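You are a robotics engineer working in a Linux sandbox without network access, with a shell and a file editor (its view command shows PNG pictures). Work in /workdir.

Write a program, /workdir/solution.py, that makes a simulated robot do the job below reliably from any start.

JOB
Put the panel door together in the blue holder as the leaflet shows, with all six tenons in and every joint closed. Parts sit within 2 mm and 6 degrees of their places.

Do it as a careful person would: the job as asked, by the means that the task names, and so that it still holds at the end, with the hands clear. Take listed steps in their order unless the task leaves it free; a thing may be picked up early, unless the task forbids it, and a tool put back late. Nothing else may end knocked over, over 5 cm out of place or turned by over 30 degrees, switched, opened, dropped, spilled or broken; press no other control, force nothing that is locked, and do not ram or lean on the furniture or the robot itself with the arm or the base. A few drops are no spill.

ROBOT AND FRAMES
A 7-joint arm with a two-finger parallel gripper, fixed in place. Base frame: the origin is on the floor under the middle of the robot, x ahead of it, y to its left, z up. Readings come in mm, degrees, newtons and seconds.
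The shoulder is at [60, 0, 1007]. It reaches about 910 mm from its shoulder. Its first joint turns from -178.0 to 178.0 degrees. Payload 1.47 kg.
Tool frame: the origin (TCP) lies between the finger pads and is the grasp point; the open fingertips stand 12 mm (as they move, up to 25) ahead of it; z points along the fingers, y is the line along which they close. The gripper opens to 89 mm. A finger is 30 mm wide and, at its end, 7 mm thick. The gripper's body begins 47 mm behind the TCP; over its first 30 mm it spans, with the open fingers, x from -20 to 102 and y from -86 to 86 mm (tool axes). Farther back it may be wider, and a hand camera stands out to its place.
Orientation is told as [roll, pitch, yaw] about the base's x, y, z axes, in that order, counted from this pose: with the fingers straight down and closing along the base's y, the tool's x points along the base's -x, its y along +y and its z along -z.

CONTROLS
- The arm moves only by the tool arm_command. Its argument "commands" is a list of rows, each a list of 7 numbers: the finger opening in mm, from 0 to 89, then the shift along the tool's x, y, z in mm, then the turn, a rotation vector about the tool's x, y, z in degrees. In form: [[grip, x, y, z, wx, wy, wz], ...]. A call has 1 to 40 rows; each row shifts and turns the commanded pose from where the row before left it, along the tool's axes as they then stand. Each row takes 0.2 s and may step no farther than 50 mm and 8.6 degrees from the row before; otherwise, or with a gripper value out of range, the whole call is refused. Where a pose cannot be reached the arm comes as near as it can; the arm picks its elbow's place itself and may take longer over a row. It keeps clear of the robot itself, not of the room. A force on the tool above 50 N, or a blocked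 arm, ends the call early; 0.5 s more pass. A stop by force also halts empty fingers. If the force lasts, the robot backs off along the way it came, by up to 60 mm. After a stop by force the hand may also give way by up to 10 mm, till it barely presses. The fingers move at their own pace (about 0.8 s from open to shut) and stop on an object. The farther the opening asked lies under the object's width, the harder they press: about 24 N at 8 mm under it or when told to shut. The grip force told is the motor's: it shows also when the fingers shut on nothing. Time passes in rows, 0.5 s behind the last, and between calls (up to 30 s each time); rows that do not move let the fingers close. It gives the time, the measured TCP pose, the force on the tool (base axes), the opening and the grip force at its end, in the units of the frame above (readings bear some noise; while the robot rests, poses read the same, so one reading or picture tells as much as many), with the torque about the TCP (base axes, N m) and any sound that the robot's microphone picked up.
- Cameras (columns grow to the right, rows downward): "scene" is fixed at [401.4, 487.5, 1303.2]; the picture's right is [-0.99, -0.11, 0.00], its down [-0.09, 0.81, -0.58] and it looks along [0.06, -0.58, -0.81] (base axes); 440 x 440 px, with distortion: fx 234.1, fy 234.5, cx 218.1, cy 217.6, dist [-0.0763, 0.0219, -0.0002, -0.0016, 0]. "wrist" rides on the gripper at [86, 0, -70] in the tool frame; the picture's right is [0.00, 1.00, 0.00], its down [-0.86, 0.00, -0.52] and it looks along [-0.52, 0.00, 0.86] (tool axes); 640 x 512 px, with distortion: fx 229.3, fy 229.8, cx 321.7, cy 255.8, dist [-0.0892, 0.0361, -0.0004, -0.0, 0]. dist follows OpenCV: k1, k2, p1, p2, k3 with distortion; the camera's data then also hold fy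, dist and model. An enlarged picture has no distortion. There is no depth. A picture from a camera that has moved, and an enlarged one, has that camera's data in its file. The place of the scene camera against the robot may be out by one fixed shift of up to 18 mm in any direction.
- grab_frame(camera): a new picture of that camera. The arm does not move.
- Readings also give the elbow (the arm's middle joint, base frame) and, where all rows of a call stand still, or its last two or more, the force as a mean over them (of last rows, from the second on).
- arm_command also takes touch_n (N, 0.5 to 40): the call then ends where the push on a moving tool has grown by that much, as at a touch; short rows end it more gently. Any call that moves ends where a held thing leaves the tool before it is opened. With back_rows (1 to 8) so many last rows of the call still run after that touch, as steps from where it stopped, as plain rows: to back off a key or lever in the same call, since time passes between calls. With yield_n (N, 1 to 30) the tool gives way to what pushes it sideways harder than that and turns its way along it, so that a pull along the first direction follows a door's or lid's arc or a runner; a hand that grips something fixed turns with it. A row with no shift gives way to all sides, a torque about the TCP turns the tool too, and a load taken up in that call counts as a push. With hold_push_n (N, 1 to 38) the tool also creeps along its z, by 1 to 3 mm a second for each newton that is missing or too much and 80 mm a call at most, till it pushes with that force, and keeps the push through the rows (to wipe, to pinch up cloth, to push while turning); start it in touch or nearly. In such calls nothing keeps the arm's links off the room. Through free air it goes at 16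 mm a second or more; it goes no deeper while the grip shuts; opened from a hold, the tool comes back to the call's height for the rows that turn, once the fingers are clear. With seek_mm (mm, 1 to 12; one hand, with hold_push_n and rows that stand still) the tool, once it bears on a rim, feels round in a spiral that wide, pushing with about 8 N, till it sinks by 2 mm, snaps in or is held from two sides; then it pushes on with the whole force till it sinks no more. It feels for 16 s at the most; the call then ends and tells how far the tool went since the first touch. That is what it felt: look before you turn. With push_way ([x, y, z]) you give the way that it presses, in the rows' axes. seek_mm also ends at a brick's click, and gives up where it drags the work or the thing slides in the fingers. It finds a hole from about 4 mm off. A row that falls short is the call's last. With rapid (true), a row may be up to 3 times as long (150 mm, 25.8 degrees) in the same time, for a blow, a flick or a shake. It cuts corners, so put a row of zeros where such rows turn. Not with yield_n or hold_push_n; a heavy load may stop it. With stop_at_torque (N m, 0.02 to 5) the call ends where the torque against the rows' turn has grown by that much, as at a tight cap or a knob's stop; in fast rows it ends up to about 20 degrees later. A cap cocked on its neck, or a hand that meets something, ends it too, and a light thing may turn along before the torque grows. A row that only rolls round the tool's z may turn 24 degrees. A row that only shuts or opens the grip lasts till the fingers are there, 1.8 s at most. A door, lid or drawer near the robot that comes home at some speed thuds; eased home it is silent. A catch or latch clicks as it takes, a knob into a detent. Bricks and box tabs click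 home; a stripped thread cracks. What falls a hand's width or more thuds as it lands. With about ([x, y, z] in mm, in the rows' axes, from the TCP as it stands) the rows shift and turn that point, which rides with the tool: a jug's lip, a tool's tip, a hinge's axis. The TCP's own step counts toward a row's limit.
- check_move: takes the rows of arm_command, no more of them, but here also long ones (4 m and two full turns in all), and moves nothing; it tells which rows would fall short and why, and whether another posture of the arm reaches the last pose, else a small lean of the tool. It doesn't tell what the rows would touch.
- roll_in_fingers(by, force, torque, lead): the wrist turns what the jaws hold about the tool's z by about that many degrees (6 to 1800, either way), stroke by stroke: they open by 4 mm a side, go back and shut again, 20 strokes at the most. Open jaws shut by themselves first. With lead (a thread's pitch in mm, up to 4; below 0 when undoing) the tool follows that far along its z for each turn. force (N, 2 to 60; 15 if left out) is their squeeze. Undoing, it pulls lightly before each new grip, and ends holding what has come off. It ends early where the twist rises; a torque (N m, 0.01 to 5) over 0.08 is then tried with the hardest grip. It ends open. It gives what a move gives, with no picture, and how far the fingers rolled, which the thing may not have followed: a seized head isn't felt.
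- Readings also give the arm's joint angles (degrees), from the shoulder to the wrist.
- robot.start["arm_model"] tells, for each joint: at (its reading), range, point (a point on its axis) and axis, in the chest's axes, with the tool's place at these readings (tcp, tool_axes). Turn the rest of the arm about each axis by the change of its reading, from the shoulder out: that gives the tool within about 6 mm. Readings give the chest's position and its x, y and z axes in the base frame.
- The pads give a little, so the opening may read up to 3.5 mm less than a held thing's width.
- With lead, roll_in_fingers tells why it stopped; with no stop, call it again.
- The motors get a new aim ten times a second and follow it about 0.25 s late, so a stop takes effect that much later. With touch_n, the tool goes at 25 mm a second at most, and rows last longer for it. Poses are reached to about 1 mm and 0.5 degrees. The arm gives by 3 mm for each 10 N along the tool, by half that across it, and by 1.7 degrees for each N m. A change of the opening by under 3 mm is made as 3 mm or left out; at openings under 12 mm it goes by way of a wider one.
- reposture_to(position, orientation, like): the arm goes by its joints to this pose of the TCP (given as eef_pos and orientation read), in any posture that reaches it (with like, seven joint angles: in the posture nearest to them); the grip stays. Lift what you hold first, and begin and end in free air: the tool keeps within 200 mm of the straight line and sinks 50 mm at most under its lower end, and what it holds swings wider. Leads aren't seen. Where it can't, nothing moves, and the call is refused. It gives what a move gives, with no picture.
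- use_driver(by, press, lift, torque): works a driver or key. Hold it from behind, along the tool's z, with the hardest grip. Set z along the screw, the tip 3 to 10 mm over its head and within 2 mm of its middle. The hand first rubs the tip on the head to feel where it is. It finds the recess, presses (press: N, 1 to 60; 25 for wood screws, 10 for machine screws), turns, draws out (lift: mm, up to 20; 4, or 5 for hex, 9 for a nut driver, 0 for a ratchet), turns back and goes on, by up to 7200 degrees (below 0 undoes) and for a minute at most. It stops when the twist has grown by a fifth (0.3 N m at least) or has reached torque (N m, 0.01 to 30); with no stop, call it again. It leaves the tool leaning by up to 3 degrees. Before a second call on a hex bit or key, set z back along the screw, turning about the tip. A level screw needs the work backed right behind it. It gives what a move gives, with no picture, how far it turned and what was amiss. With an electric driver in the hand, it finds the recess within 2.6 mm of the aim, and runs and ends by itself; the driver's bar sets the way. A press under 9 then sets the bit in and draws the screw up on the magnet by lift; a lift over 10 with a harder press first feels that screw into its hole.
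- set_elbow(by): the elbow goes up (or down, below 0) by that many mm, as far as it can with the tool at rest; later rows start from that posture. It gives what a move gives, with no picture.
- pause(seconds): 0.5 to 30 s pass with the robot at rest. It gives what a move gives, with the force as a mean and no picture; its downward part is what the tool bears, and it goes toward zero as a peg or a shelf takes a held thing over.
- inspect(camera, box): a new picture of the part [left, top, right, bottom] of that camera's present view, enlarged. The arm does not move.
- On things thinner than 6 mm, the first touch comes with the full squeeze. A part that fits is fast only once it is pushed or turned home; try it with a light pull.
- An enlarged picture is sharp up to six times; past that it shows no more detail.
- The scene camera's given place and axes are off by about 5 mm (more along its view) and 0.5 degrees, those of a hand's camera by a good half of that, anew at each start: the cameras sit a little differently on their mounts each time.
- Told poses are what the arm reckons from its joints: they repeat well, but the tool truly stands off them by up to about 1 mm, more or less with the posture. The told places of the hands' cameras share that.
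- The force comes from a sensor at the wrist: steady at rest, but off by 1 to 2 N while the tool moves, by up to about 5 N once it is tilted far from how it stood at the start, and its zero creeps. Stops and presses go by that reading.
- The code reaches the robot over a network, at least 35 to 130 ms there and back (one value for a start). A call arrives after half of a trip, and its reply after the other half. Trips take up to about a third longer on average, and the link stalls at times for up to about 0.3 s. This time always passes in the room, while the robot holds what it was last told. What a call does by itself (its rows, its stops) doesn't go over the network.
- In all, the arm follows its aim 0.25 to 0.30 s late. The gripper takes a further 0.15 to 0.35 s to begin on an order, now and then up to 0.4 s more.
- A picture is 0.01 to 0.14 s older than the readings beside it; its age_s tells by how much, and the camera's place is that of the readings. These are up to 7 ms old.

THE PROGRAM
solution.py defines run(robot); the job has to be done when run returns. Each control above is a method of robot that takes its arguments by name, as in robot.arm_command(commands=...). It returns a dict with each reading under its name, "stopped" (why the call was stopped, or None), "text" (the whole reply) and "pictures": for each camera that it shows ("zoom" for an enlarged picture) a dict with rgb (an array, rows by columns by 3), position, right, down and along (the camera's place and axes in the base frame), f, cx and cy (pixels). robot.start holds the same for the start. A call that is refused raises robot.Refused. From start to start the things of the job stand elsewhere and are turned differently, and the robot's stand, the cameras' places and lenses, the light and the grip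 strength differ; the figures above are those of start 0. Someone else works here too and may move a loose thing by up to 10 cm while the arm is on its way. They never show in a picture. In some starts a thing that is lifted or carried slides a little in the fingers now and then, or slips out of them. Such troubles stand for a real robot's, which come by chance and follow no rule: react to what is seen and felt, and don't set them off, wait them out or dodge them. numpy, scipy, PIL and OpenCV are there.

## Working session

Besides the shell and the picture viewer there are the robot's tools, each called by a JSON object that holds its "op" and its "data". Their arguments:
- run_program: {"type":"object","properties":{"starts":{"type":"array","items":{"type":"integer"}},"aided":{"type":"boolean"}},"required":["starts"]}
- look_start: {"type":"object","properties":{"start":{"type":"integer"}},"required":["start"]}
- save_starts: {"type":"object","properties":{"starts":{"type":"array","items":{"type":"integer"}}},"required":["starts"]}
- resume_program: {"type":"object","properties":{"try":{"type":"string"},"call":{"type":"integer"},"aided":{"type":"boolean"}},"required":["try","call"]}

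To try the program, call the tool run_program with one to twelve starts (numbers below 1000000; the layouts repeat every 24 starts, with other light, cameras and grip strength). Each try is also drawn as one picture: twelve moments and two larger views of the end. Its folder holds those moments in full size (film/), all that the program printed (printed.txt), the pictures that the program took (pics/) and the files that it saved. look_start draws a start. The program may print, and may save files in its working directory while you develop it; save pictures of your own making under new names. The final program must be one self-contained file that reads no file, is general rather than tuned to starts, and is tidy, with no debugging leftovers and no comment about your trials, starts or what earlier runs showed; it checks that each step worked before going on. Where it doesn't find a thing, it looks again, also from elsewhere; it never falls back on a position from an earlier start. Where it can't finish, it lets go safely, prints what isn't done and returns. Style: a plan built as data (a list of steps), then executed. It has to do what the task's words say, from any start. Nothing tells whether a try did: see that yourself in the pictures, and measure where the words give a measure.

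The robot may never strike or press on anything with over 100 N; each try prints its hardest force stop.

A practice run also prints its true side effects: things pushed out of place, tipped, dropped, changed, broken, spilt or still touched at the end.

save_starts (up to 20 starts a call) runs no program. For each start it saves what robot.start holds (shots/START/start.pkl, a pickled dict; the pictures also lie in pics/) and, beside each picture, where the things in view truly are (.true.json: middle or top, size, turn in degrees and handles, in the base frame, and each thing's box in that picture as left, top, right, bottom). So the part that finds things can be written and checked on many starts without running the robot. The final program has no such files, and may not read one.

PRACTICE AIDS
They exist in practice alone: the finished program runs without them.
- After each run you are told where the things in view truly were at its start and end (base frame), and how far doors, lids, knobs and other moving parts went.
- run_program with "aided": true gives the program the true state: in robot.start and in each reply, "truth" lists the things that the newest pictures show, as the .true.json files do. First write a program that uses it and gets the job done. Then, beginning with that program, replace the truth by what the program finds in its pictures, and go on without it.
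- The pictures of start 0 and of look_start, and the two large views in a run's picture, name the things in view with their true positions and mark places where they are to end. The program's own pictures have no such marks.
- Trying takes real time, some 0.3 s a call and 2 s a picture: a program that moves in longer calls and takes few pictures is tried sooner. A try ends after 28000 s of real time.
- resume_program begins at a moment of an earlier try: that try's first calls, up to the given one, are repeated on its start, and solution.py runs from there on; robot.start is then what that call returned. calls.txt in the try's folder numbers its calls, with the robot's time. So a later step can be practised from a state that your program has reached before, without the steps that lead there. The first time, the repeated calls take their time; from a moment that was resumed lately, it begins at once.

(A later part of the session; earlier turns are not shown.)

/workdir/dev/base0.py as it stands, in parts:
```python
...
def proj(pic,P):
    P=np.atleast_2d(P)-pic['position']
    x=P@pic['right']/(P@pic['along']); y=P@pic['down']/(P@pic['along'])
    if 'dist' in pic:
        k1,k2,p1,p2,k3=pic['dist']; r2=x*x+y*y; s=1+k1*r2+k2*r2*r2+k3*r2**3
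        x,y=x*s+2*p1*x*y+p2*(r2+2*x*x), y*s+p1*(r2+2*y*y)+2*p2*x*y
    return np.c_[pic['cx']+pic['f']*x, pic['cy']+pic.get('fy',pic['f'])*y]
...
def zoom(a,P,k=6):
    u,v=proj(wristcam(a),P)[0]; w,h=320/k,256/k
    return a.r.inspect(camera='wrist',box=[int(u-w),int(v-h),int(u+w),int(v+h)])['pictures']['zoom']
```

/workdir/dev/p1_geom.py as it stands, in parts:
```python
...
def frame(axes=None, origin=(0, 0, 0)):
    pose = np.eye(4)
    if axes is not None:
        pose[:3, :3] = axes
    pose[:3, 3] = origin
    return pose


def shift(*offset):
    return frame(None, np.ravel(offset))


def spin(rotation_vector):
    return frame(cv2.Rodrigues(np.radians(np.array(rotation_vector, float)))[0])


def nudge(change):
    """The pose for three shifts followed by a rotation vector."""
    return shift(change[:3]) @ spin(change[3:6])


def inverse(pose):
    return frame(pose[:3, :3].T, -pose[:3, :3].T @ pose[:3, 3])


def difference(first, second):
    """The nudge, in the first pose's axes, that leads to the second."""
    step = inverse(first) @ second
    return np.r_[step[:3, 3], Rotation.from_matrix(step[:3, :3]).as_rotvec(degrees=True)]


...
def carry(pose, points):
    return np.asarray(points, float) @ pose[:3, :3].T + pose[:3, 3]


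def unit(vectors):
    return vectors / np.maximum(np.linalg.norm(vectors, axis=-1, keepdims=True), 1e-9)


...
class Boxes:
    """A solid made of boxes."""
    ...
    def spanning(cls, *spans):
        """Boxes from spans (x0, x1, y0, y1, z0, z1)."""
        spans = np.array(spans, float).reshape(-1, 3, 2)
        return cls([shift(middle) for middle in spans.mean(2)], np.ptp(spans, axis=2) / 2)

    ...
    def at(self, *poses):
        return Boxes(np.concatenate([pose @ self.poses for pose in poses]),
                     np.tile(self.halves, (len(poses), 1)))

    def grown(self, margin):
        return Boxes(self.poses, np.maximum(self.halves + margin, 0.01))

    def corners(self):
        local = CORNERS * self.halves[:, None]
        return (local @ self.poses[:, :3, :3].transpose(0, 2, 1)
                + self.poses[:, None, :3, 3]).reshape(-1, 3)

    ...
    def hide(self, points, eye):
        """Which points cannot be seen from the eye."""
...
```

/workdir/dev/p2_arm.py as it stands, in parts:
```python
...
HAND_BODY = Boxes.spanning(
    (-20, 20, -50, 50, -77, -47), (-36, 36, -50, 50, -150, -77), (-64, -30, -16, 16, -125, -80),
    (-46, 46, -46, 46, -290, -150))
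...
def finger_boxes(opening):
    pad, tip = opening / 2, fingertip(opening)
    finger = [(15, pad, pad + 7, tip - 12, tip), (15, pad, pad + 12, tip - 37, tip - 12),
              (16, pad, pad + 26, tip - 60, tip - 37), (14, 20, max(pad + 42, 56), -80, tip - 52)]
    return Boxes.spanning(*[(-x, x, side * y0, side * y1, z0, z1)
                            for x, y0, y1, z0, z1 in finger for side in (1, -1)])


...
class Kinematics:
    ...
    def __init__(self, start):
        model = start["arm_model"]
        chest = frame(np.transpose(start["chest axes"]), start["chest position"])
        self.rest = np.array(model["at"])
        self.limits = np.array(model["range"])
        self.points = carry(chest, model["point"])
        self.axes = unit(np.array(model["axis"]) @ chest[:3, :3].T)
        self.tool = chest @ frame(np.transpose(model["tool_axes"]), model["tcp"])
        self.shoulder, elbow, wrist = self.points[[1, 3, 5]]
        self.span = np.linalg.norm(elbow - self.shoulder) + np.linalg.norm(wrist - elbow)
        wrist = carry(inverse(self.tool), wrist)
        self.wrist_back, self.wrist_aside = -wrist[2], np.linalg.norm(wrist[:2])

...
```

```bash
cd /workdir
cat > dev/col.py <<'E'
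import pickle,numpy as np,cv2
exec(open('dev/base0.py').read())
ims=[]
for s in range(12):
    o=pickle.load(open(f'runs/010_start{s}/survey.pkl','rb'))
    tr={t['name']:t for x in o for t in (x[3] or [])}
    b=np.array([*tr['door holder']['centre'][:2],0])-[60,0,0]
    pic=o[2][0]
    def c(p,pic=pic):
        u,v=proj(pic,b+p)[0].round().astype(int); return pic['rgb'][v-1:v+2,u-1:u+2].reshape(-1,3).mean(0)
    w=c([-185,-10,740]); g=c([130,-120,749])
    f=lambda v:'(%5.2f %5.2f %3d)'%(np.log(v[0]/v[1])-np.log(g[0]/g[1]),np.log(v[2]/v[1])-np.log(g[2]/g[1]),v[1])
    print(s,g.round(),'table',f(w),'holder',f(c([60,0,759])),'stile',f(c([-110,-20,789])),'block',f(c([-97,260,761])),'panel',f(c([37,-300,830])),'tenon',f(c([-70,235,785],o[5][0])), np.round(o[-1][2]))
    if s in (5,6,4,3,11,0): ims.append(o[4 if s in(3,11,0) else 3][0]['rgb'][:400,:,::-1])
cv2.imwrite('pics/a.png',np.vstack([np.hstack(ims[i:i+2]) for i in (0,2,4)]))
E
python3 dev/col.py
```

```text
0 [85. 87. 76.] table ( 0.09  0.05 154) holder (-0.18  0.44  64) stile ( 0.37 -0.12  71) block ( 0.22 -0.21 118) panel ( 0.18 -0.15 130) tenon ( 0.33 -0.33  94) [ 20.  30. -13.  79.   7.  72.  96.]
1 [ 98. 107.  98.] table ( 0.11  0.04 198) holder (-0.15  0.43  83) stile ( 0.39 -0.13  90) block ( 0.22 -0.20 161) panel ( 0.20 -0.14 153) tenon ( 0.32 -0.29 136) [ 20.  30. -13.  78.   7.  72.  96.]
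2 [79. 82. 73.] table ( 0.10  0.05 154) holder (-0.18  0.45  60) stile ( 0.36 -0.13  72) block ( 0.23 -0.20 105) panel ( 0.18 -0.14 126) tenon ( 0.30 -0.26 120) [  7.  -2.  -6. 120.  -0.  62.  91.]
3 [85. 89. 76.] table ( 0.11  0.06 165) holder (-0.17  0.46  65) stile ( 0.39 -0.11  76) block ( 0.27 -0.19 106) panel ( 0.19 -0.15 124) tenon ( 0.34 -0.32  91) [ 12.   8.  -5. 109.   1.  63.  96.]
4 [91. 92. 79.] table ( 0.10  0.06 160) holder (-0.16  0.46  67) stile ( 0.39 -0.13  72) block ( 0.23 -0.18 136) panel ( 0.19 -0.14 132) tenon ( 0.31 -0.26 125) [-11.   8.  38. 110.  -5.  63. 118.]
5 [104. 106.  89.] table ( 0.10  0.05 183) holder (-0.15  0.44  77) stile ( 0.37 -0.12  86) block ( 0.22 -0.20 144) panel ( 0.18 -0.12 170) tenon ( 0.30 -0.27 132) [ 10.   9.   2. 107.  -0.  64. 103.]
6 [80. 89. 83.] table ( 0.11  0.05 156) holder (-0.18  0.46  64) stile ( 0.39 -0.12  70) block ( 0.24 -0.18 114) panel ( 0.20 -0.15 130) tenon ( 0.33 -0.25 130) [ 16.  18. -12.  96.   4.  67.  94.]
7 [91. 95. 81.] table ( 0.10  0.06 172) holder (-0.17  0.47  70) stile ( 0.40 -0.12  79) block ( 0.22 -0.21 137) panel ( 0.19 -0.13 148) tenon ( 0.30 -0.25 134) [ 16.  19.  -6.  94.   2.  67. 100.]
8 [93. 91. 74.] table ( 0.10  0.06 163) holder (-0.14  0.45  66) stile ( 0.39 -0.14  75) block ( 0.23 -0.20 125) panel ( 0.18 -0.14 143) tenon ( 0.30 -0.26 121) [ 20.  30. -14.  78.   7.  73.  96.]
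9 [ 93. 102.  94.] table ( 0.12  0.05 184) holder (-0.13  0.44  75) stile ( 0.39 -0.09  82) block ( 0.25 -0.20 131) panel ( 0.20 -0.15 153) tenon ( 0.31 -0.26 136) [ 18.  18. -19.  97.   6.  67.  87.]
10 [81. 91. 83.] table ( 0.12  0.05 160) holder (-0.18  0.45  64) stile ( 0.40 -0.12  72) block ( 0.24 -0.19 135) panel ( 0.20 -0.12 140) tenon ( 0.34 -0.27 118) [ -2.   3.  22. 115.  -1.  62. 110.]
11 [85. 87. 75.] table ( 0.11  0.06 146) holder (-0.18  0.45  63) stile ( 0.40 -0.09  64) block ( 0.23 -0.20 125) panel ( 0.19 -0.12 124) tenon ( 0.31 -0.25 122) [ 15.  21.   1.  91.  -0.  68. 106.]
```

View /workdir/pics/a.png

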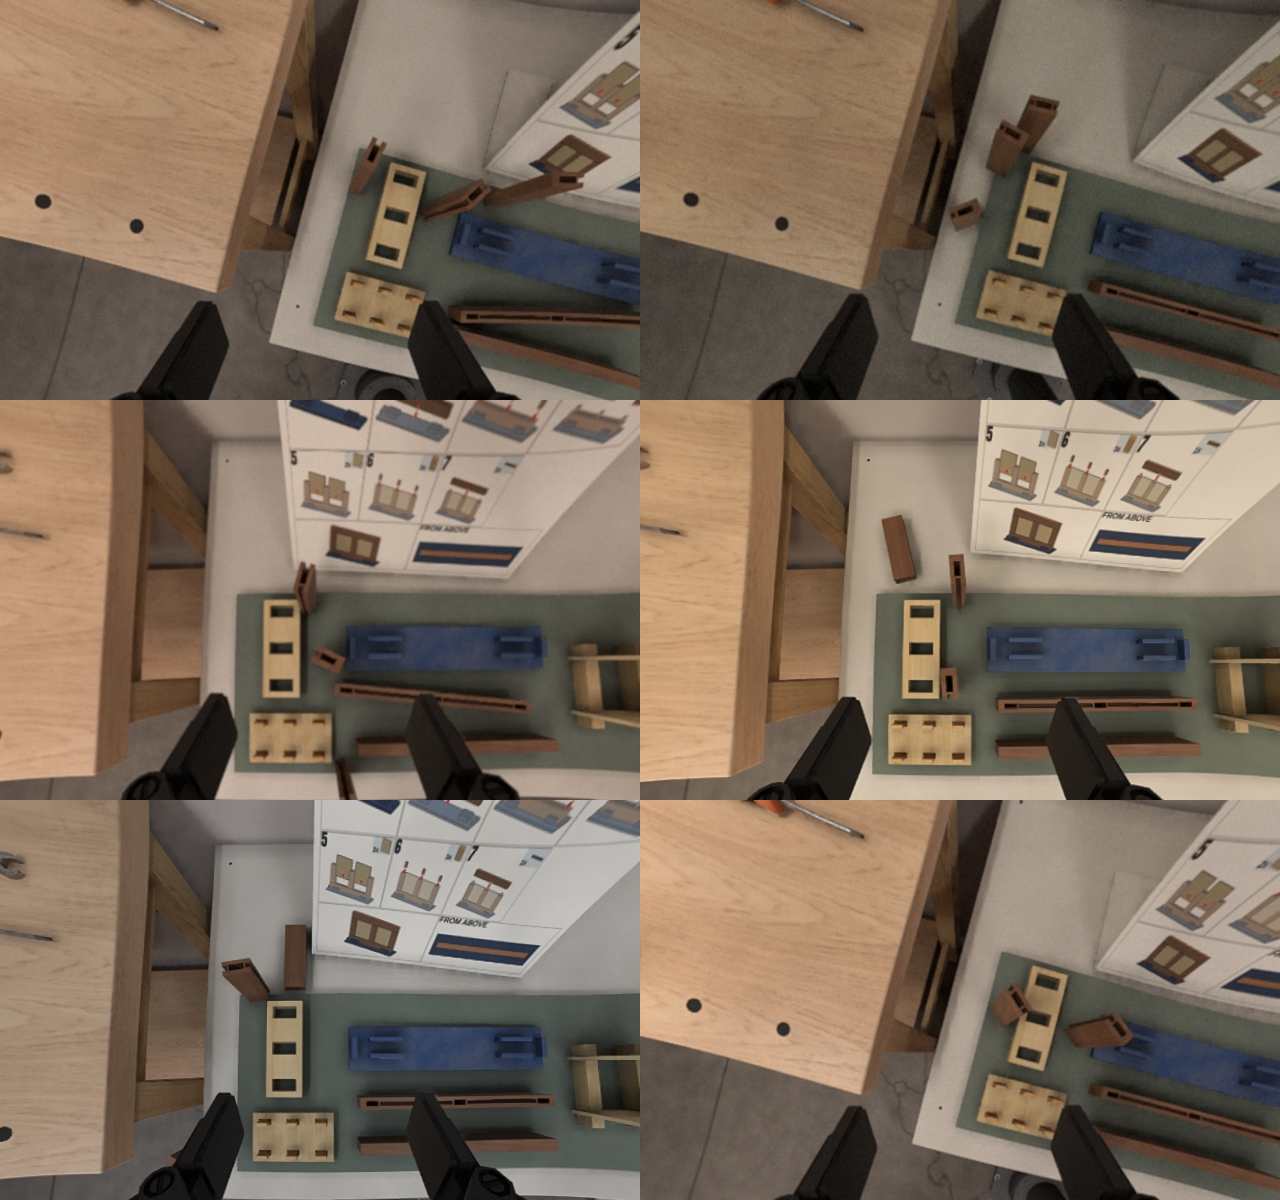

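```bash
cd /workdir; cat > dev/p4_vision.py <<'E'
# ---------------------------------------------------------------- pictures and edge fitting

class View:
    """One picture of the wrist camera, with the hand as it stood then."""

    def __init__(self, picture, tool, opening, camera):
        self.rgb = picture["rgb"]
        self.told = frame(np.c_[picture["right"], picture["down"], picture["along"]], picture["position"])
        self.focal = np.array([picture["f"], picture.get("fy", picture["f"])])
        self.centre = np.array([picture["cx"], picture["cy"]])
        self.distortion = picture.get("dist", np.zeros(5))
        self.tool, self.camera = tool, camera
        self.hand = (finger_boxes(opening) + HAND_BODY).at(tool)

    @property
    def pose(self):
        return self.told @ self.camera.mount

    @property
    def eye(self):
        return self.pose[:3, 3]

    def project(self, points, pose=None):
        """Pixels of base-frame points; those behind the camera land far outside."""
        local = carry(inverse(self.pose if pose is None else pose), points)
        x, y = (local[..., i] / np.maximum(local[..., 2], 1e-3) for i in (0, 1))
        k1, k2, p1, p2, k3 = self.distortion
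        r2 = np.minimum(x * x + y * y, 5.0)
        radial = 1 + r2 * (k1 + r2 * (k2 + r2 * k3))
        bent = np.stack([x * radial + 2 * p1 * x * y + p2 * (r2 + 2 * x * x),
                         y * radial + 2 * p2 * x * y + p1 * (r2 + 2 * y * y)], -1)
        return bent * self.focal + self.centre

    def rays(self, pixels):
        lens = np.array([[self.focal[0], 0, self.centre[0]], [0, self.focal[1], self.centre[1]], [0, 0, 1]])
        flat = cv2.undistortPoints(np.array(pixels, float).reshape(-1, 1, 2), lens,
                                   np.array(self.distortion, float))[:, 0]
        return np.c_[flat, np.ones(len(flat))] @ self.pose[:3, :3].T

    def on_plane(self, pixels, height):
        rays = self.rays(pixels)
        return self.eye + rays * (height - self.eye[2]) / np.minimum(rays[:, 2:], -1e-3)

    def within(self, pixels, margin=2):
        return ((pixels >= margin) & (pixels < np.array(self.rgb.shape[1::-1]) - 1 - margin)).all(-1)

    def sees(self, points, screens):
        seen = self.within(self.project(points))
        seen[seen] = ~(screens + self.hand).hide(points[seen], self.eye)
        return seen


def sample(image, pixels):
    """Interpolated values of an image at an array of pixels."""
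    flat = np.clip(pixels.reshape(-1, 2), -10, 5000).astype(np.float32)
    grid = np.resize(flat, ((len(flat) + 999) // 1000, 1000, 2))
    values = cv2.remap(image, grid, None, cv2.INTER_LINEAR, borderMode=cv2.BORDER_REPLICATE)
    return values.reshape(-1, *image.shape[2:])[:len(flat)].reshape(*pixels.shape[:-1], *image.shape[2:])


def edge_points(shape, pose, view, screens, count):
    """Points on the shape's visible edges: own-frame places, pixels and picture normals."""
    starts, spans = shape.edges[:, 0], shape.edges[:, 1] - shape.edges[:, 0]
    fine = np.linspace(0, 1, 25)[:, None, None]
    traced = view.project(carry(pose, starts + spans * fine))
    lengths = np.linalg.norm(np.diff(traced, axis=0), axis=2) * view.within(traced[1:]) * view.within(traced[:-1])
    spacing = max(5.0, lengths.sum() / count)
    numbers = np.where(lengths.sum(0) > 5, np.maximum(lengths.sum(0) / spacing, 3), 0).astype(int)
    owner = np.repeat(np.arange(len(starts)), numbers)
    if not len(owner):
        return np.zeros((0, 3)), np.zeros((0, 2)), np.zeros((0, 2)), owner
    part = np.concatenate([
        np.interp((np.arange(n) + 1) / (n + 1) * lengths[:, i].sum(),
                  np.r_[0, np.cumsum(lengths[:, i] + 1e-9)], fine.ravel())
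        for i, n in enumerate(numbers)])
    local = starts[owner] + spans[owner] * part[:, None]
    seen = view.sees(carry(pose, local), screens + shape.solid.grown(-0.05).at(pose))
    local, owner = local[seen], owner[seen]
    pixels = view.project(carry(pose, local))
    along = unit(view.project(carry(pose, local + unit(spans[owner]) * 0.1)) - pixels)
    return local, pixels, along[:, ::-1] * (1, -1), owner


def edge_candidates(view, pixels, normals, reach, keep=6):
    """Where the colour steps along each normal, in pixels, and how clearly (0 to 1)."""
    offsets = np.arange(-reach - 3, reach + 4)
    beside = np.arange(-3, 4)[:, None, None] * (normals[:, ::-1] * (1, -1))[:, None, None]
    grid = pixels[:, None, None] + offsets[:, None] * normals[:, None, None] + beside
    profile = sample(view.rgb.astype(np.float32), grid).mean(1)
    slope = np.linalg.norm(ndimage.gaussian_filter1d(profile, 0.9, axis=1, order=1), axis=2)
    before, here, after = slope[:, 2:-4], slope[:, 3:-3], slope[:, 4:-2]
    contrast = np.maximum(here - 0.9, 0) / (profile[:, 3:-3].mean(2) + 25)
    clearness = contrast / (contrast + 0.025) * (here > before) * (here >= after)
    places = offsets[3:-3] + np.clip(0.5 * (after - before) / (2 * here - before - after + 1e-6), -0.5, 0.5)
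    best = np.argsort(-clearness, axis=1)[:, :keep]
    return np.take_along_axis(places, best, 1), np.take_along_axis(clearness, best, 1)


@dataclass
class Fit:
    pose: np.ndarray
    support: float
    points: int
    doubt: np.ndarray
    mount: np.ndarray


def best_change(jacobian, places, clearness, spread, centre, search):
    """The change of parameters that lays the edge points on the edge candidates."""
    typical = np.sqrt(((jacobian * spread) ** 2).sum(1).mean())
    changes, blur = np.zeros((1, len(spread))), 1.5
    if search:
        blur = max(1.5, 0.2 * typical)
        trials = np.random.default_rng(0).normal(size=(3000, len(spread))) * spread
        trials *= np.linspace(0, 1.3, len(trials))[:, None] ** 0.5
        some = slice(None, None, max(1, len(jacobian) // 200))
        reach = int(np.abs(places).max()) + 2
        steps = np.arange(-reach, reach + 1)[:, None]
        table = (clearness[some, None] * np.exp(-0.5 * ((steps - places[some, None]) / blur) ** 2)).max(2)
        index = np.clip(np.rint(trials @ jacobian[some].T).astype(int) + reach, 0, 2 * reach)
        scores = table[np.arange(len(table)), index].sum(1)
        changes = np.r_[changes, trials[np.argsort(-scores)[:15]]]
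    prior = np.diag(1 / spread ** 2) * len(jacobian) / 60
    for width in np.geomspace(blur, 0.7, 10):
        misses = places - (changes @ jacobian.T)[..., None]
        weights = clearness * np.exp(-0.5 * (misses / width) ** 2)
        score = weights.max(2).mean(1)
        weights /= (weights.sum(2, keepdims=True) + 0.15) * width ** 2
        normal = (jacobian.T * weights.sum(2)[:, None]) @ jacobian + prior
        pull = (weights * places).sum(2) @ jacobian + prior @ centre
        changes = np.linalg.solve(normal, pull[..., None])[..., 0]
    best = np.argmax(score - 0.004 * (((changes - centre) / spread) ** 2).sum(1))
    return changes[best], np.sqrt(np.diag(np.linalg.inv(normal[best])) * len(jacobian) / 60)


def fit_edges(shape, pose, views, spread, screens=Boxes(), axes=None):
    """Refines a pose until the shape's edges lie on those in the views.

    The spread tells how far off the pose may be, as a nudge in the given axes
    (else the shape's own). Six more numbers let the camera's mount vary too.
    """
    spread = np.array(spread, float)
    axes = pose if axes is None else axes
    grip = inverse(axes) @ pose
    change, support, doubt, total = np.zeros(len(spread)), 0.0, spread, 0

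    def unpack(values):
        return axes @ nudge(values) @ grip, nudge(values[6:]) if len(values) > 6 else np.eye(4)

    for stage in range(3):
        rows = []
        for view in views:
            placed, mount = unpack(change)
            local, _, normals, _ = edge_points(shape, placed, view, screens, 400)
            if len(local) < 4:
                continue
            pixels = [view.project(carry(moved, local), view.pose @ mounted) for moved, mounted
                      in map(unpack, change + np.r_[[0 * change], 0.01 * np.eye(len(change))])]
            jacobian = ((np.array(pixels[1:]) - pixels[0]) * normals).sum(2).T / 0.01
            typical = np.sqrt(((jacobian * spread) ** 2).sum(1).mean())
            reach = int(np.clip(2.5 * typical, 5, 90)) if stage == 0 else 5
            rows.append((jacobian, *edge_candidates(view, pixels[0], normals, reach, 10 if stage == 0 else 4)))
        if not rows:
            return Fit(pose, 0.0, 0, spread, np.eye(4))
        jacobian, places, clearness = (np.concatenate(column) for column in zip(*rows))
        step, doubt = best_change(jacobian, places, clearness, spread, -change, stage == 0)
        change = change + step
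        near = np.abs(places - (jacobian @ step)[:, None]) < 1.2
        support, total = ((clearness * near).max(1) > 0.2).mean(), len(jacobian)
    placed, mount = unpack(change)
    return Fit(placed, support, total, doubt, mount)


E
cat > dev/off.py <<'E'
"""offline helpers"""
import pickle,sys,time,glob,os
for f in sorted(glob.glob('/workdir/dev/p[0-9]_*.py')):
    exec(compile(open(f).read(),f,'exec'))
np.set_printoptions(precision=2,suppress=True,linewidth=170)
class Cam:
    def __init__(s): s.mount=np.eye(4)
def load(s,cam=None):
    o=pickle.load(open(f'/workdir/runs/010_start{s}/survey.pkl','rb')); cam=cam or Cam()
    tr={(t['name'],tuple(t['centre'])):t for x in o for t in (x[3] or [])}
    return [View(x[0],x[1],88.8,cam) for x in o],cam,list(tr.values())
def draw(view,items,scale=1,gamma=0.7,screens=Boxes()):
    im=(255*(view.rgb[:,:,::-1]/255.)**gamma).astype(np.uint8)
    im=cv2.resize(im,None,fx=scale,fy=scale,interpolation=cv2.INTER_CUBIC)
    for shape,pose in items:
        _,px,_,_=edge_points(shape,pose,view,screens,600)
        for u in (px+0.5)*scale-0.5: cv2.circle(im,tuple(np.rint(u*16).astype(int).tolist()),12,(0,255,0),-1,cv2.LINE_AA,4)
    return im
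def rectify(view,pose,x0,x1,y0,y1,res):
    xs=np.arange(x0,x1,1/res); ys=np.arange(y1,y0,-1/res)
    P=np.stack([*np.meshgrid(xs,ys),np.zeros((len(ys),len(xs)))],-1)
    im=sample(view.rgb,view.project(carry(pose,P)))
    return (255*(im[:,:,::-1]/255.)**0.7).astype(np.uint8)
def ruler(im,x0,y1,res,step=10):
    im=im.copy(); h,w=im.shape[:2]
    for x in np.arange(np.ceil(x0/step)*step,x0+w/res,step):
        u=int(round((x-x0)*res)); cv2.line(im,(u,0),(u,h),(0,0,255) if x%(5*step) else (0,255,255),1) if x%(5*step)==0 else cv2.line(im,(u,0),(u,8),(0,0,255),1)
        if x%(5*step)==0: cv2.putText(im,'%d'%x,(u+2,20),0,0.45,(0,255,255))
    for y in np.arange(np.floor(y1/step)*step,y1-h/res,-step):
        v=int(round((y1-y)*res)); cv2.line(im,(0,v),(w if y%(5*step)==0 else 8,v),(0,255,255),1)
        if y%(5*step)==0: cv2.putText(im,'%d'%y,(10,v-2),0,0.45,(0,255,255))
    return im
E
cat > dev/t1.py <<'E'
exec(open('/workdir/dev/off.py').read())
def rect(x0,x1,y0,y1,z):
    c=[(x0,y0,z),(x1,y0,z),(x1,y1,z),(x0,y1,z)]; return [(c[i],c[(i+1)%4]) for i in range(4)]
class S: pass
H=S(); H.edges=np.array(rect(-185,185,-40,40,0)+rect(-390,390,-225,105,-10),float); H.solid=Boxes.spanning((-185,185,-40,40,-10,0))
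M={}
for s in range(12):
    views,cam,tr=load(s)
    c=[t for t in tr if t['name']=='door holder'][0]['centre']
    P=shift(c[0],c[1],759)@spin(Z*-90); t=time.time()
    for k in range(2):
        f=fit_edges(H,P,views[:8],[2,2,2,.3,.1,.3,3,3,3,.3,.3,.3]); cam.mount=cam.mount@f.mount; P=f.pose
    print(s,difference(shift(c[0],c[1],759)@spin(Z*-90),P),difference(np.eye(4),cam.mount),round(f.support,2),f.points,f.doubt[6:],round(time.time()-t,1))
    M[s]=(cam.mount,P)
pickle.dump(M,open('/workdir/dev/mounts.pkl','wb'))
E
python3 dev/t1.py
```

```text
0 [-0.13 -0.79  1.16  0.05 -0.    0.03] [ 1.99  0.68  7.9  -0.14 -0.02  0.13] 0.95 2384 [0.46 0.9  1.18 0.12 0.07 0.06] 0.4
1 [-0.3  -1.3   0.45 -0.13  0.01 -0.04] [-0.26  3.8   0.34 -0.06  0.2   0.08] 0.96 2369 [0.47 0.93 1.2  0.12 0.07 0.06] 0.4
2 [-0.9   0.68 -0.68 -0.01 -0.    0.03] [-2.1   1.77 -7.75 -0.06  0.09  0.41] 0.9 2348 [0.5  0.97 1.22 0.12 0.07 0.07] 0.4
3 [-0.06  0.04  0.79  0.09 -0.03  0.08] [-1.63  2.88  4.67 -0.19  0.09  0.01] 0.94 2411 [0.47 0.95 1.19 0.12 0.07 0.07] 0.4
4 [-2.37 -0.33  0.7   0.22 -0.01  0.23] [-0.06  1.66  1.18 -0.39 -0.09 -0.11] 0.92 2405 [0.44 0.94 1.19 0.12 0.07 0.06] 0.4
5 [-0.4  -0.45  1.67  0.15 -0.04  0.01] [ 1.27  1.66  4.97  0.06 -0.05 -0.29] 0.97 2420 [0.46 0.94 1.18 0.12 0.07 0.06] 0.5
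6 [ 0.57 -0.76  1.72  0.02 -0.03 -0.08] [-1.12  3.01 -4.09  0.04 -0.21  0.23] 0.97 2391 [0.48 0.94 1.19 0.12 0.07 0.07] 0.5
7 [ 0.51 -0.16  0.16 -0.1   0.   -0.04] [-1.54  1.37  3.47  0.09  0.11 -0.44] 0.94 2424 [0.46 0.93 1.2  0.12 0.07 0.06] 0.4
8 [-0.25  0.55  0.01  0.16 -0.08  0.05] [ 1.13 -0.63 -1.66 -0.09  0.01  0.  ] 0.9 2404 [0.47 0.92 1.2  0.11 0.07 0.06] 0.4
9 [-0.46  0.12  0.58  0.06 -0.01 -0.03] [ 1.63 -2.13  0.54  0.04  0.27 -0.23] 0.96 2425 [0.47 0.94 1.19 0.12 0.07 0.06] 0.4
10 [-0.03 -0.24  0.34  0.21 -0.04 -0.02] [-3.23  1.63 -0.5  -0.13  0.15 -0.1 ] 0.96 2384 [0.46 0.94 1.19 0.12 0.07 0.06] 0.4
11 [-0.61 -0.25  1.07  0.05 -0.   -0.01] [-0.98 -1.8   4.43  0.04  0.02  0.25] 0.95 2416 [0.45 0.93 1.18 0.12 0.07 0.06] 0.4
```

```bash
cd /workdir; cat > dev/t2.py <<'E'
exec(open('/workdir/dev/off.py').read())
M=pickle.load(open('/workdir/dev/mounts.pkl','rb'))
s=9; views,cam,tr=load(s); cam.mount,P=M[s]
a=ruler(rectify(views[6],P@shift(0,0,18),-200,-60,-50,50,4.5),-200,50,4.5)
b=ruler(rectify(views[7],P@shift(0,0,18),60,200,-50,50,4.5),60,50,4.5)
c=ruler(rectify(views[3],P@shift(0,0,12),-390,-200,-110,110,2.2),-390,110,2.2)
d=ruler(rectify(views[5],P@shift(0,0,2),-390,-200,-230,-10,2.2),-390,-10,2.2)
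e=ruler(rectify(views[1],P@shift(0,0,12),210,403,-180,40,2.2),210,40,2.2)
top=np.hstack([a,b]); bot=np.hstack([c,d,e]); w=min(top.shape[1],bot.shape[1])
cv2.imwrite('pics/a.png',np.vstack([top[:,:w],bot[:,:w]]))
E
python3 dev/t2.py
```

```text
(no output)
```

View /workdir/pics/a.png

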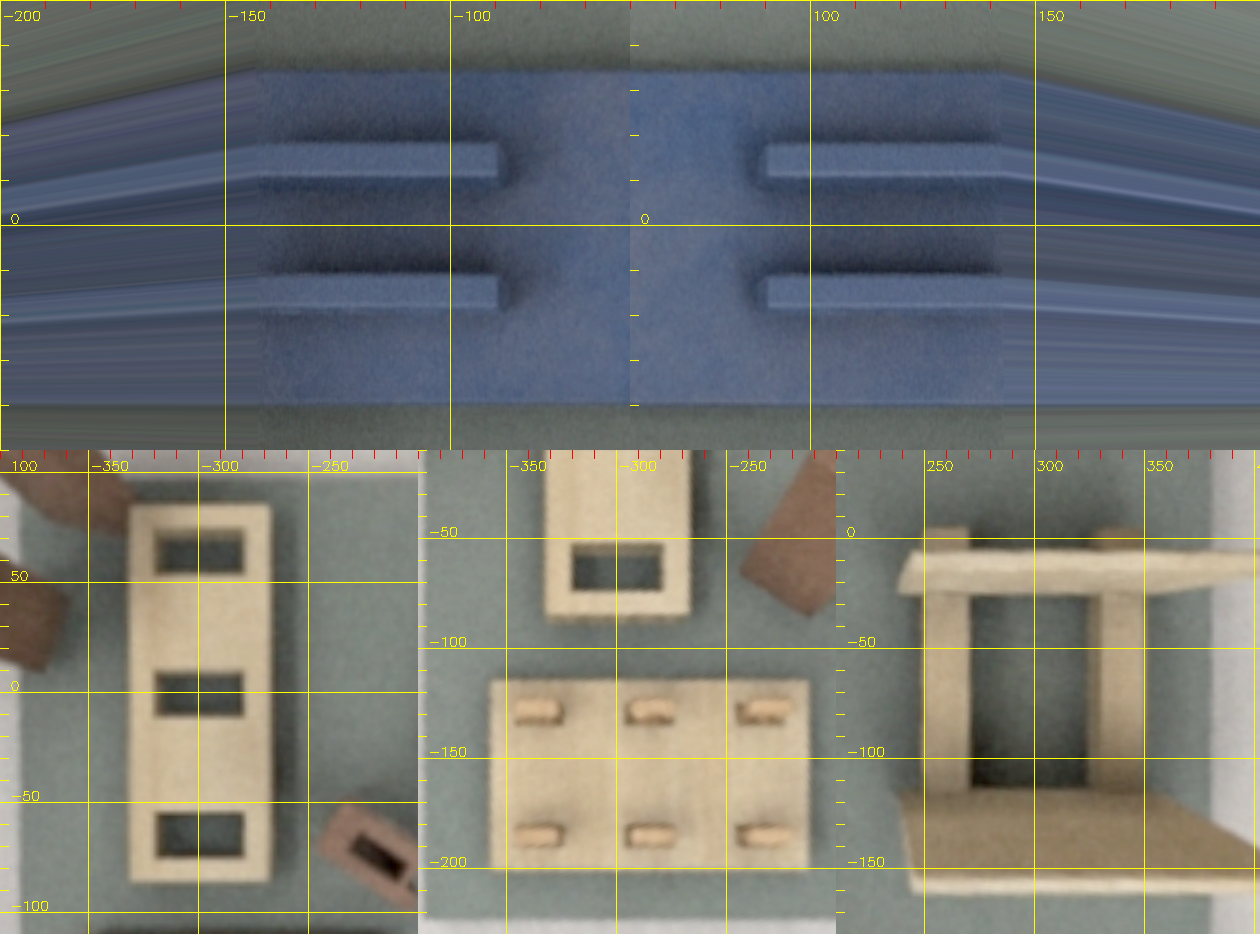

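```bash
cd /workdir; cat > dev/p3_shapes.py <<'E'
# ---------------------------------------------------------------- the kit

def ring(*corners):
    return list(zip(corners, corners[1:] + corners[:1]))


def rim(x0, x1, y0, y1, z):
    return ring((x0, y0, z), (x1, y0, z), (x1, y1, z), (x0, y1, z))


def prism(outline, z0, z1):
    """The edges of an upright prism."""
    return (ring(*[(x, y, z0) for x, y in outline]) + ring(*[(x, y, z1) for x, y in outline])
            + [((x, y, z0), (x, y, z1)) for x, y in outline])


def block(x0, x1, y0, y1, z0, z1):
    return prism([(x0, y0), (x1, y0), (x1, y1), (x0, y1)], z0, z1)


class Shape:
    """A thing's edges and solid, its colour, and the half turns that leave it the same."""

    def __init__(self, name, edges, spans, colour=None, half_turns=()):
        self.name, self.colour = name, colour
        self.edges = np.array(edges, float)
        self.solid = Boxes.spanning(*spans)
        self.half = np.abs(self.edges).max((0, 1))
        self.hull = Boxes(np.eye(4), self.half)
        self.symmetries = [np.eye(4)] + [spin(axis * 180) for axis in half_turns]


JOINT_SPACING = 150.0


def stile_shape():
    edges = block(-170, 170, -10, 10, -20, 20)
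    for x in (-JOINT_SPACING, 0, JOINT_SPACING):
        edges += rim(x - 10.2, x + 10.2, -4.2, 4.2, 20)
    edges += rim(12.3, 137.7, -3.5, 3.5, 20) + rim(-137.7, -12.3, -3.5, 3.5, 20)
    return Shape("stile", edges, [(-170, 170, -10, 10, -20, 20)], "brown", [Z])


def rail_shape(name, both_grooved):
    grooved = [(20, -10), (20, -3.5), (12.3, -3.5), (12.3, 3.5), (20, 3.5), (20, 10)]
    other = grooved if both_grooved else [(20, -10), (20, 10)]
    edges = prism(grooved + [(-x, -y) for x, y in other], -62.5, 62.5)
    edges += rim(-10.2, 10.2, -4.2, 4.2, 62.5) + rim(-10.2, 10.2, -4.2, 4.2, -62.5)
    spans = [(-20, 20, 3.5, 10, -62.5, 62.5), (-20, 20, -10, -3.5, -62.5, 62.5),
             (-12.3 if both_grooved else -20, 12.3, -10, 10, -62.5, 62.5)]
    return Shape(name, edges, spans, "brown", [X, Y, Z] if both_grooved else [X])


def board_shape():
    spans = [(-390, 390, -225, 105, -19, -10), (-332, -268, -86, 86, -10, 12), (-357, -213, -201, -114, -10, 2),
             (249, 271, -150, 4, -10, 12), (329, 351, -150, 4, -10, 12)]
    edges = [edge for span in spans for edge in block(*span)]
    for y in (-64, 0, 64):
        edges += rim(-320.5, -279.5, y - 10.5, y + 10.5, 12)
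    return Shape("parts board", edges, spans)


def holder_shape():
    spans = [(-185, 185, -40, 40, -10, 0)]
    for end in (1, -1):
        spans += [(end * 170.5, end * 178.5, -18, 18, 0, 18)]
        spans += [(end * 90, end * 150, side * 10.5, side * 18.5, 0, 18) for side in (1, -1)]
    return Shape("holder", [edge for span in spans for edge in block(*span)], spans, "blue", [Z])


STILE = stile_shape()
END_RAIL = rail_shape("end rail", False)
MIDDLE_RAIL = rail_shape("middle rail", True)
BOARD = board_shape()
HOLDER = holder_shape()


E
cat >> dev/off.py <<'E'
def edge_offsets(shape,cases,reach=4,minlen=0,thresh=0.0):
    """cases: (pose, views, screens). Prints per-edge least-squares offsets in the shape's frame."""
    acc={}
    for pose,views,screens in cases:
        for v in views:
            loc,px,n,own=edge_points(shape,pose,v,screens,1500)
            if len(loc)<4: continue
            J=np.stack([((v.project(carry(pose,loc+0.01*a))-px)*n).sum(1)/0.01 for a in np.eye(3)],1)
            pl,cl=edge_candidates(v,px,n,reach,1)
            for j,p,c,o in zip(J,pl[:,0],cl[:,0],own):
                if c>0.3: acc.setdefault(o,[]).append((*j,p))
    for o in sorted(acc):
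        A=np.array(acc[o]); w=np.ones(len(A))
        if len(A)<12 or np.linalg.norm(shape.edges[o,1]-shape.edges[o,0])<minlen: continue
        for it in range(8):
            x=np.linalg.solve((A[:,:3].T*w)@A[:,:3]+1.0*np.eye(3),(A[:,:3].T*w)@A[:,3]); r=A[:,3]-A[:,:3]@x; w=1/(1+(r/0.6)**2)
        if np.abs(x).max()>=thresh: print(shape.edges[o,0],shape.edges[o,1],'off',x,'n',len(A),'mad %.2f'%np.median(np.abs(r)))
def merged(*shapes):
    m=Shape('m',np.concatenate([s.edges for s in shapes]),[(0,1,0,1,0,1)]); m.solid=sum((s.solid for s in shapes[1:]),shapes[0].solid); return m
E
cat > dev/t1.py <<'E'
exec(open('/workdir/dev/off.py').read())
H=merged(HOLDER,BOARD)
M={}; cases=[]
for s in range(12):
    views,cam,tr=load(s)
    c=[t for t in tr if t['name']=='door holder'][0]['centre']
    P=shift(c[0],c[1],759)@spin(Z*-90); t=time.time()
    for k in range(2):
        f=fit_edges(H,P,views[:8],[2,2,2,.3,.1,.3,3,3,5,.3,.3,.3]); cam.mount=cam.mount@f.mount; P=f.pose
    print(s,difference(shift(c[0],c[1],759)@spin(Z*-90),P),difference(np.eye(4),cam.mount),round(f.support,2),f.points)
    M[s]=(cam.mount,P); cases.append((P,views[:8],Boxes()))
pickle.dump(M,open('/workdir/dev/mounts.pkl','wb'))
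edge_offsets(H,cases,reach=3,minlen=25,thresh=0.7)
E
python3 dev/t1.py
```

```text
0 [-0.38 -0.62  1.31 -0.03 -0.05  0.08] [ 2.16  0.43  7.33 -0.16 -0.06  0.11] 0.82 2605
1 [-0.28 -1.26  0.31 -0.09 -0.04  0.  ] [-0.28  4.03  0.71  0.02  0.19  0.08] 0.83 2659
2 [-0.75  0.8   0.67  0.02 -0.07  0.06] [-2.33  1.55 -9.04 -0.05  0.13  0.44] 0.83 2557
3 [ 0.16  0.07  0.52  0.06 -0.07  0.1 ] [-1.9   2.84  4.81 -0.17  0.12  0.03] 0.84 2569
4 [-2.09 -0.25  1.1   0.19 -0.07  0.24] [-0.2   1.99  0.78 -0.32 -0.07 -0.07] 0.8 2590
5 [-0.24 -0.34  1.16  0.1  -0.09  0.05] [ 1.15  1.66  5.49  0.09 -0.03 -0.27] 0.85 2597
6 [ 0.41 -0.68  1.91  0.01 -0.06 -0.03] [-0.87  2.77 -4.44  0.03 -0.27  0.2 ] 0.83 2591
7 [ 0.57 -0.04  0.57 -0.04 -0.08  0.  ] [-1.8   1.29  3.29  0.14  0.14 -0.41] 0.83 2604
8 [ 0.07  0.67  0.53  0.11 -0.12  0.08] [ 0.87 -0.48 -2.32 -0.06  0.05  0.02] 0.82 2663
9 [-0.24  0.12  0.83  0.08 -0.05  0.02] [ 1.49 -1.77  0.41  0.1   0.3  -0.22] 0.85 2599
10 [-0.06 -0.16  1.01  0.17 -0.06  0.04] [-3.31  1.74 -1.11 -0.11  0.16 -0.12] 0.82 2557
11 [-0.49 -0.25  1.    0.09 -0.05  0.02] [-1.18 -1.55  4.66  0.1   0.05  0.29] 0.83 2620
[-185.  -40.  -10.] [185. -40. -10.] off [-0.    0.23 10.78] n 4190 mad 0.22
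[185. -40. -10.] [185.  40. -10.] off [-0.94  0.    0.09] n 119 mad 0.67
[-185.   40.  -10.] [-185.  -40.  -10.] off [-0.08 -0.    0.96] n 303 mad 0.29
[185.  40.   0.] [-185.   40.    0.] off [ 0.   -1.1   1.47] n 5084 mad 0.27
[-185.   40.    0.] [-185.  -40.    0.] off [-1.76  0.   -2.33] n 591 mad 0.51
[178.5 -18.   18. ] [178.5  18.   18. ] off [ 1.49 -0.   -3.07] n 283 mad 0.25
[170.5  18.   18. ] [170.5 -18.   18. ] off [ 0.11  0.   -3.37] n 283 mad 0.20
[90.  10.5  0. ] [150.   10.5   0. ] off [-0.    0.72  0.26] n 759 mad 1.39
[150.  -18.5   0. ] [ 90.  -18.5   0. ] off [-0.    1.52 -1.15] n 878 mad 0.52
[-178.5  -18.     0. ] [-178.5   18.     0. ] off [ 1.82 -0.    2.46] n 136 mad 1.41
[-170.5   18.     0. ] [-170.5  -18.     0. ] off [-1.16 -0.   -0.06] n 218 mad 0.67
[-178.5  -18.    18. ] [-178.5   18.    18. ] off [-2.1   0.   -3.76] n 393 mad 0.20
[-170.5   18.    18. ] [-170.5  -18.    18. ] off [-0.77 -0.   -3.78] n 395 mad 0.19
[-90.   10.5   0. ] [-150.    10.5    0. ] off [ 0.    1.08 -0.7 ] n 814 mad 0.90
[-90.   10.5  18. ] [-150.    10.5   18. ] off [-0.    0.58 -0.86] n 899 mad 0.17
[-150.   -18.5    0. ] [-90.  -18.5   0. ] off [-0.    1.85 -2.4 ] n 856 mad 0.43
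[-150.   -18.5   18. ] [-90.  -18.5  18. ] off [-0.    0.31 -1.01] n 893 mad 0.18
[-390. -225.  -10.] [ 390. -225.  -10.] off [-0.    0.57  1.05] n 6356 mad 0.12
[390. 105. -10.] [-390.  105.  -10.] off [-0.    0.76 -0.67] n 6915 mad 0.26
[-332.  -86.  -10.] [-268.  -86.  -10.] off [0.   0.97 2.35] n 192 mad 0.64
[-268.  -86.  -10.] [-268.   86.  -10.] off [-1.26 -0.    0.51] n 866 mad 0.22
[-332.   86.  -10.] [-332.  -86.  -10.] off [ 3.03 -0.    0.6 ] n 213 mad 0.13
[-332.  -86.   12.] [-268.  -86.   12.] off [-0.   -0.02 -2.53] n 471 mad 0.10
[-268.  -86.   12.] [-268.   86.   12.] off [ 0.11 -0.   -3.08] n 1361 mad 0.17
[-268.   86.   12.] [-332.   86.   12.] off [-0.   -0.25 -2.  ] n 319 mad 0.20
[-332.   86.   12.] [-332.  -86.   12.] off [-0.24 -0.   -3.55] n 1244 mad 0.17
[-213. -201.  -10.] [-213. -114.  -10.] off [-3.57  0.   -0.97] n 387 mad 1.08
[-213. -114.  -10.] [-357. -114.  -10.] off [-0.   -1.36  3.87] n 826 mad 0.22
[-357. -114.  -10.] [-357. -201.  -10.] off [ 1.06 -0.    0.15] n 108 mad 0.15
[249.   4. -10.] [ 249. -150.  -10.] off [ 1.22 -0.    1.05] n 981 mad 0.37
[ 271. -150.   12.] [271.   4.  12.] off [-1.24 -0.    0.54] n 790 mad 0.20
[249.   4.  12.] [ 249. -150.   12.] off [-0.22  0.    0.86] n 824 mad 0.27
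[329.   4. -10.] [ 329. -150.  -10.] off [ 0.76 -0.    1.77] n 655 mad 0.50
[ 351. -150.   12.] [351.   4.  12.] off [-1.06  0.   -0.07] n 549 mad 0.25
[-320.5  -74.5   12. ] [-279.5  -74.5   12. ] off [-0.   -0.97 -2.93] n 296 mad 0.15
[-279.5  -53.5   12. ] [-320.5  -53.5   12. ] off [ 0.   -0.95 -1.53] n 275 mad 0.18
[-320.5  -10.5   12. ] [-279.5  -10.5   12. ] off [-0.   -0.22 -2.73] n 263 mad 0.14
[-279.5   10.5   12. ] [-320.5   10.5   12. ] off [ 0.   -0.42 -1.19] n 261 mad 0.17
[-320.5   53.5   12. ] [-279.5   53.5   12. ] off [ 0.    0.69 -2.99] n 260 mad 0.18
[-279.5   74.5   12. ] [-320.5   74.5   12. ] off [-0.    0.52 -1.42] n 219 mad 0.17
```

```bash
cd /workdir; python3 - <<'E'
s=open('dev/p3_shapes.py').read()
s=s.replace("(-332, -268, -86, 86, -10, 12)","(-332, -268, -86, 86, -10, 10)").replace("(249, 271, -150, 4, -10, 12), (329, 351, -150, 4, -10, 12)","(250, 270, -150, 4, -10, 12), (330, 350, -150, 4, -10, 12)")
s=s.replace("for y in (-64, 0, 64):","for y in (-65, 0, 65):").replace("y + 10.5, 12)","y + 10.5, 10)").replace("(end * 170.5, end * 178.5, -18, 18, 0, 18)","(end * 170.7, end * 180.5, -18, 18, 0, 14)").replace("side * 10.5, side * 18.5, 0, 18)","side * 10.7, side * 18.5, 0, 17.5)")
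open('dev/p3_shapes.py','w').write(s)
E
cat > dev/t2.py <<'E'
exec(open('/workdir/dev/off.py').read())
M=pickle.load(open('/workdir/dev/mounts.pkl','rb'))
F=Shape('f',[e for k in (1,-1) for e in block(-15,15,k*44.4,k*51.4,-25,12.2)],[(-15,15,k*44.4,k*51.4,-25,12.2) for k in (1,-1)])
r=[]
for s in (9,1):
    views,cam,tr=load(s); cam.mount,P=M[s]; v=views[8]; v.hand=Boxes()
    im=draw(v,[(F,v.tool)],3,0.4)
    r.append(np.hstack([im[480:1400,0:500],im[480:1400,1420:1920]]))
cv2.imwrite('pics/a.png',np.hstack(r)[:,:1500])
E
python3 dev/t2.py
```

```text
(no output)
```

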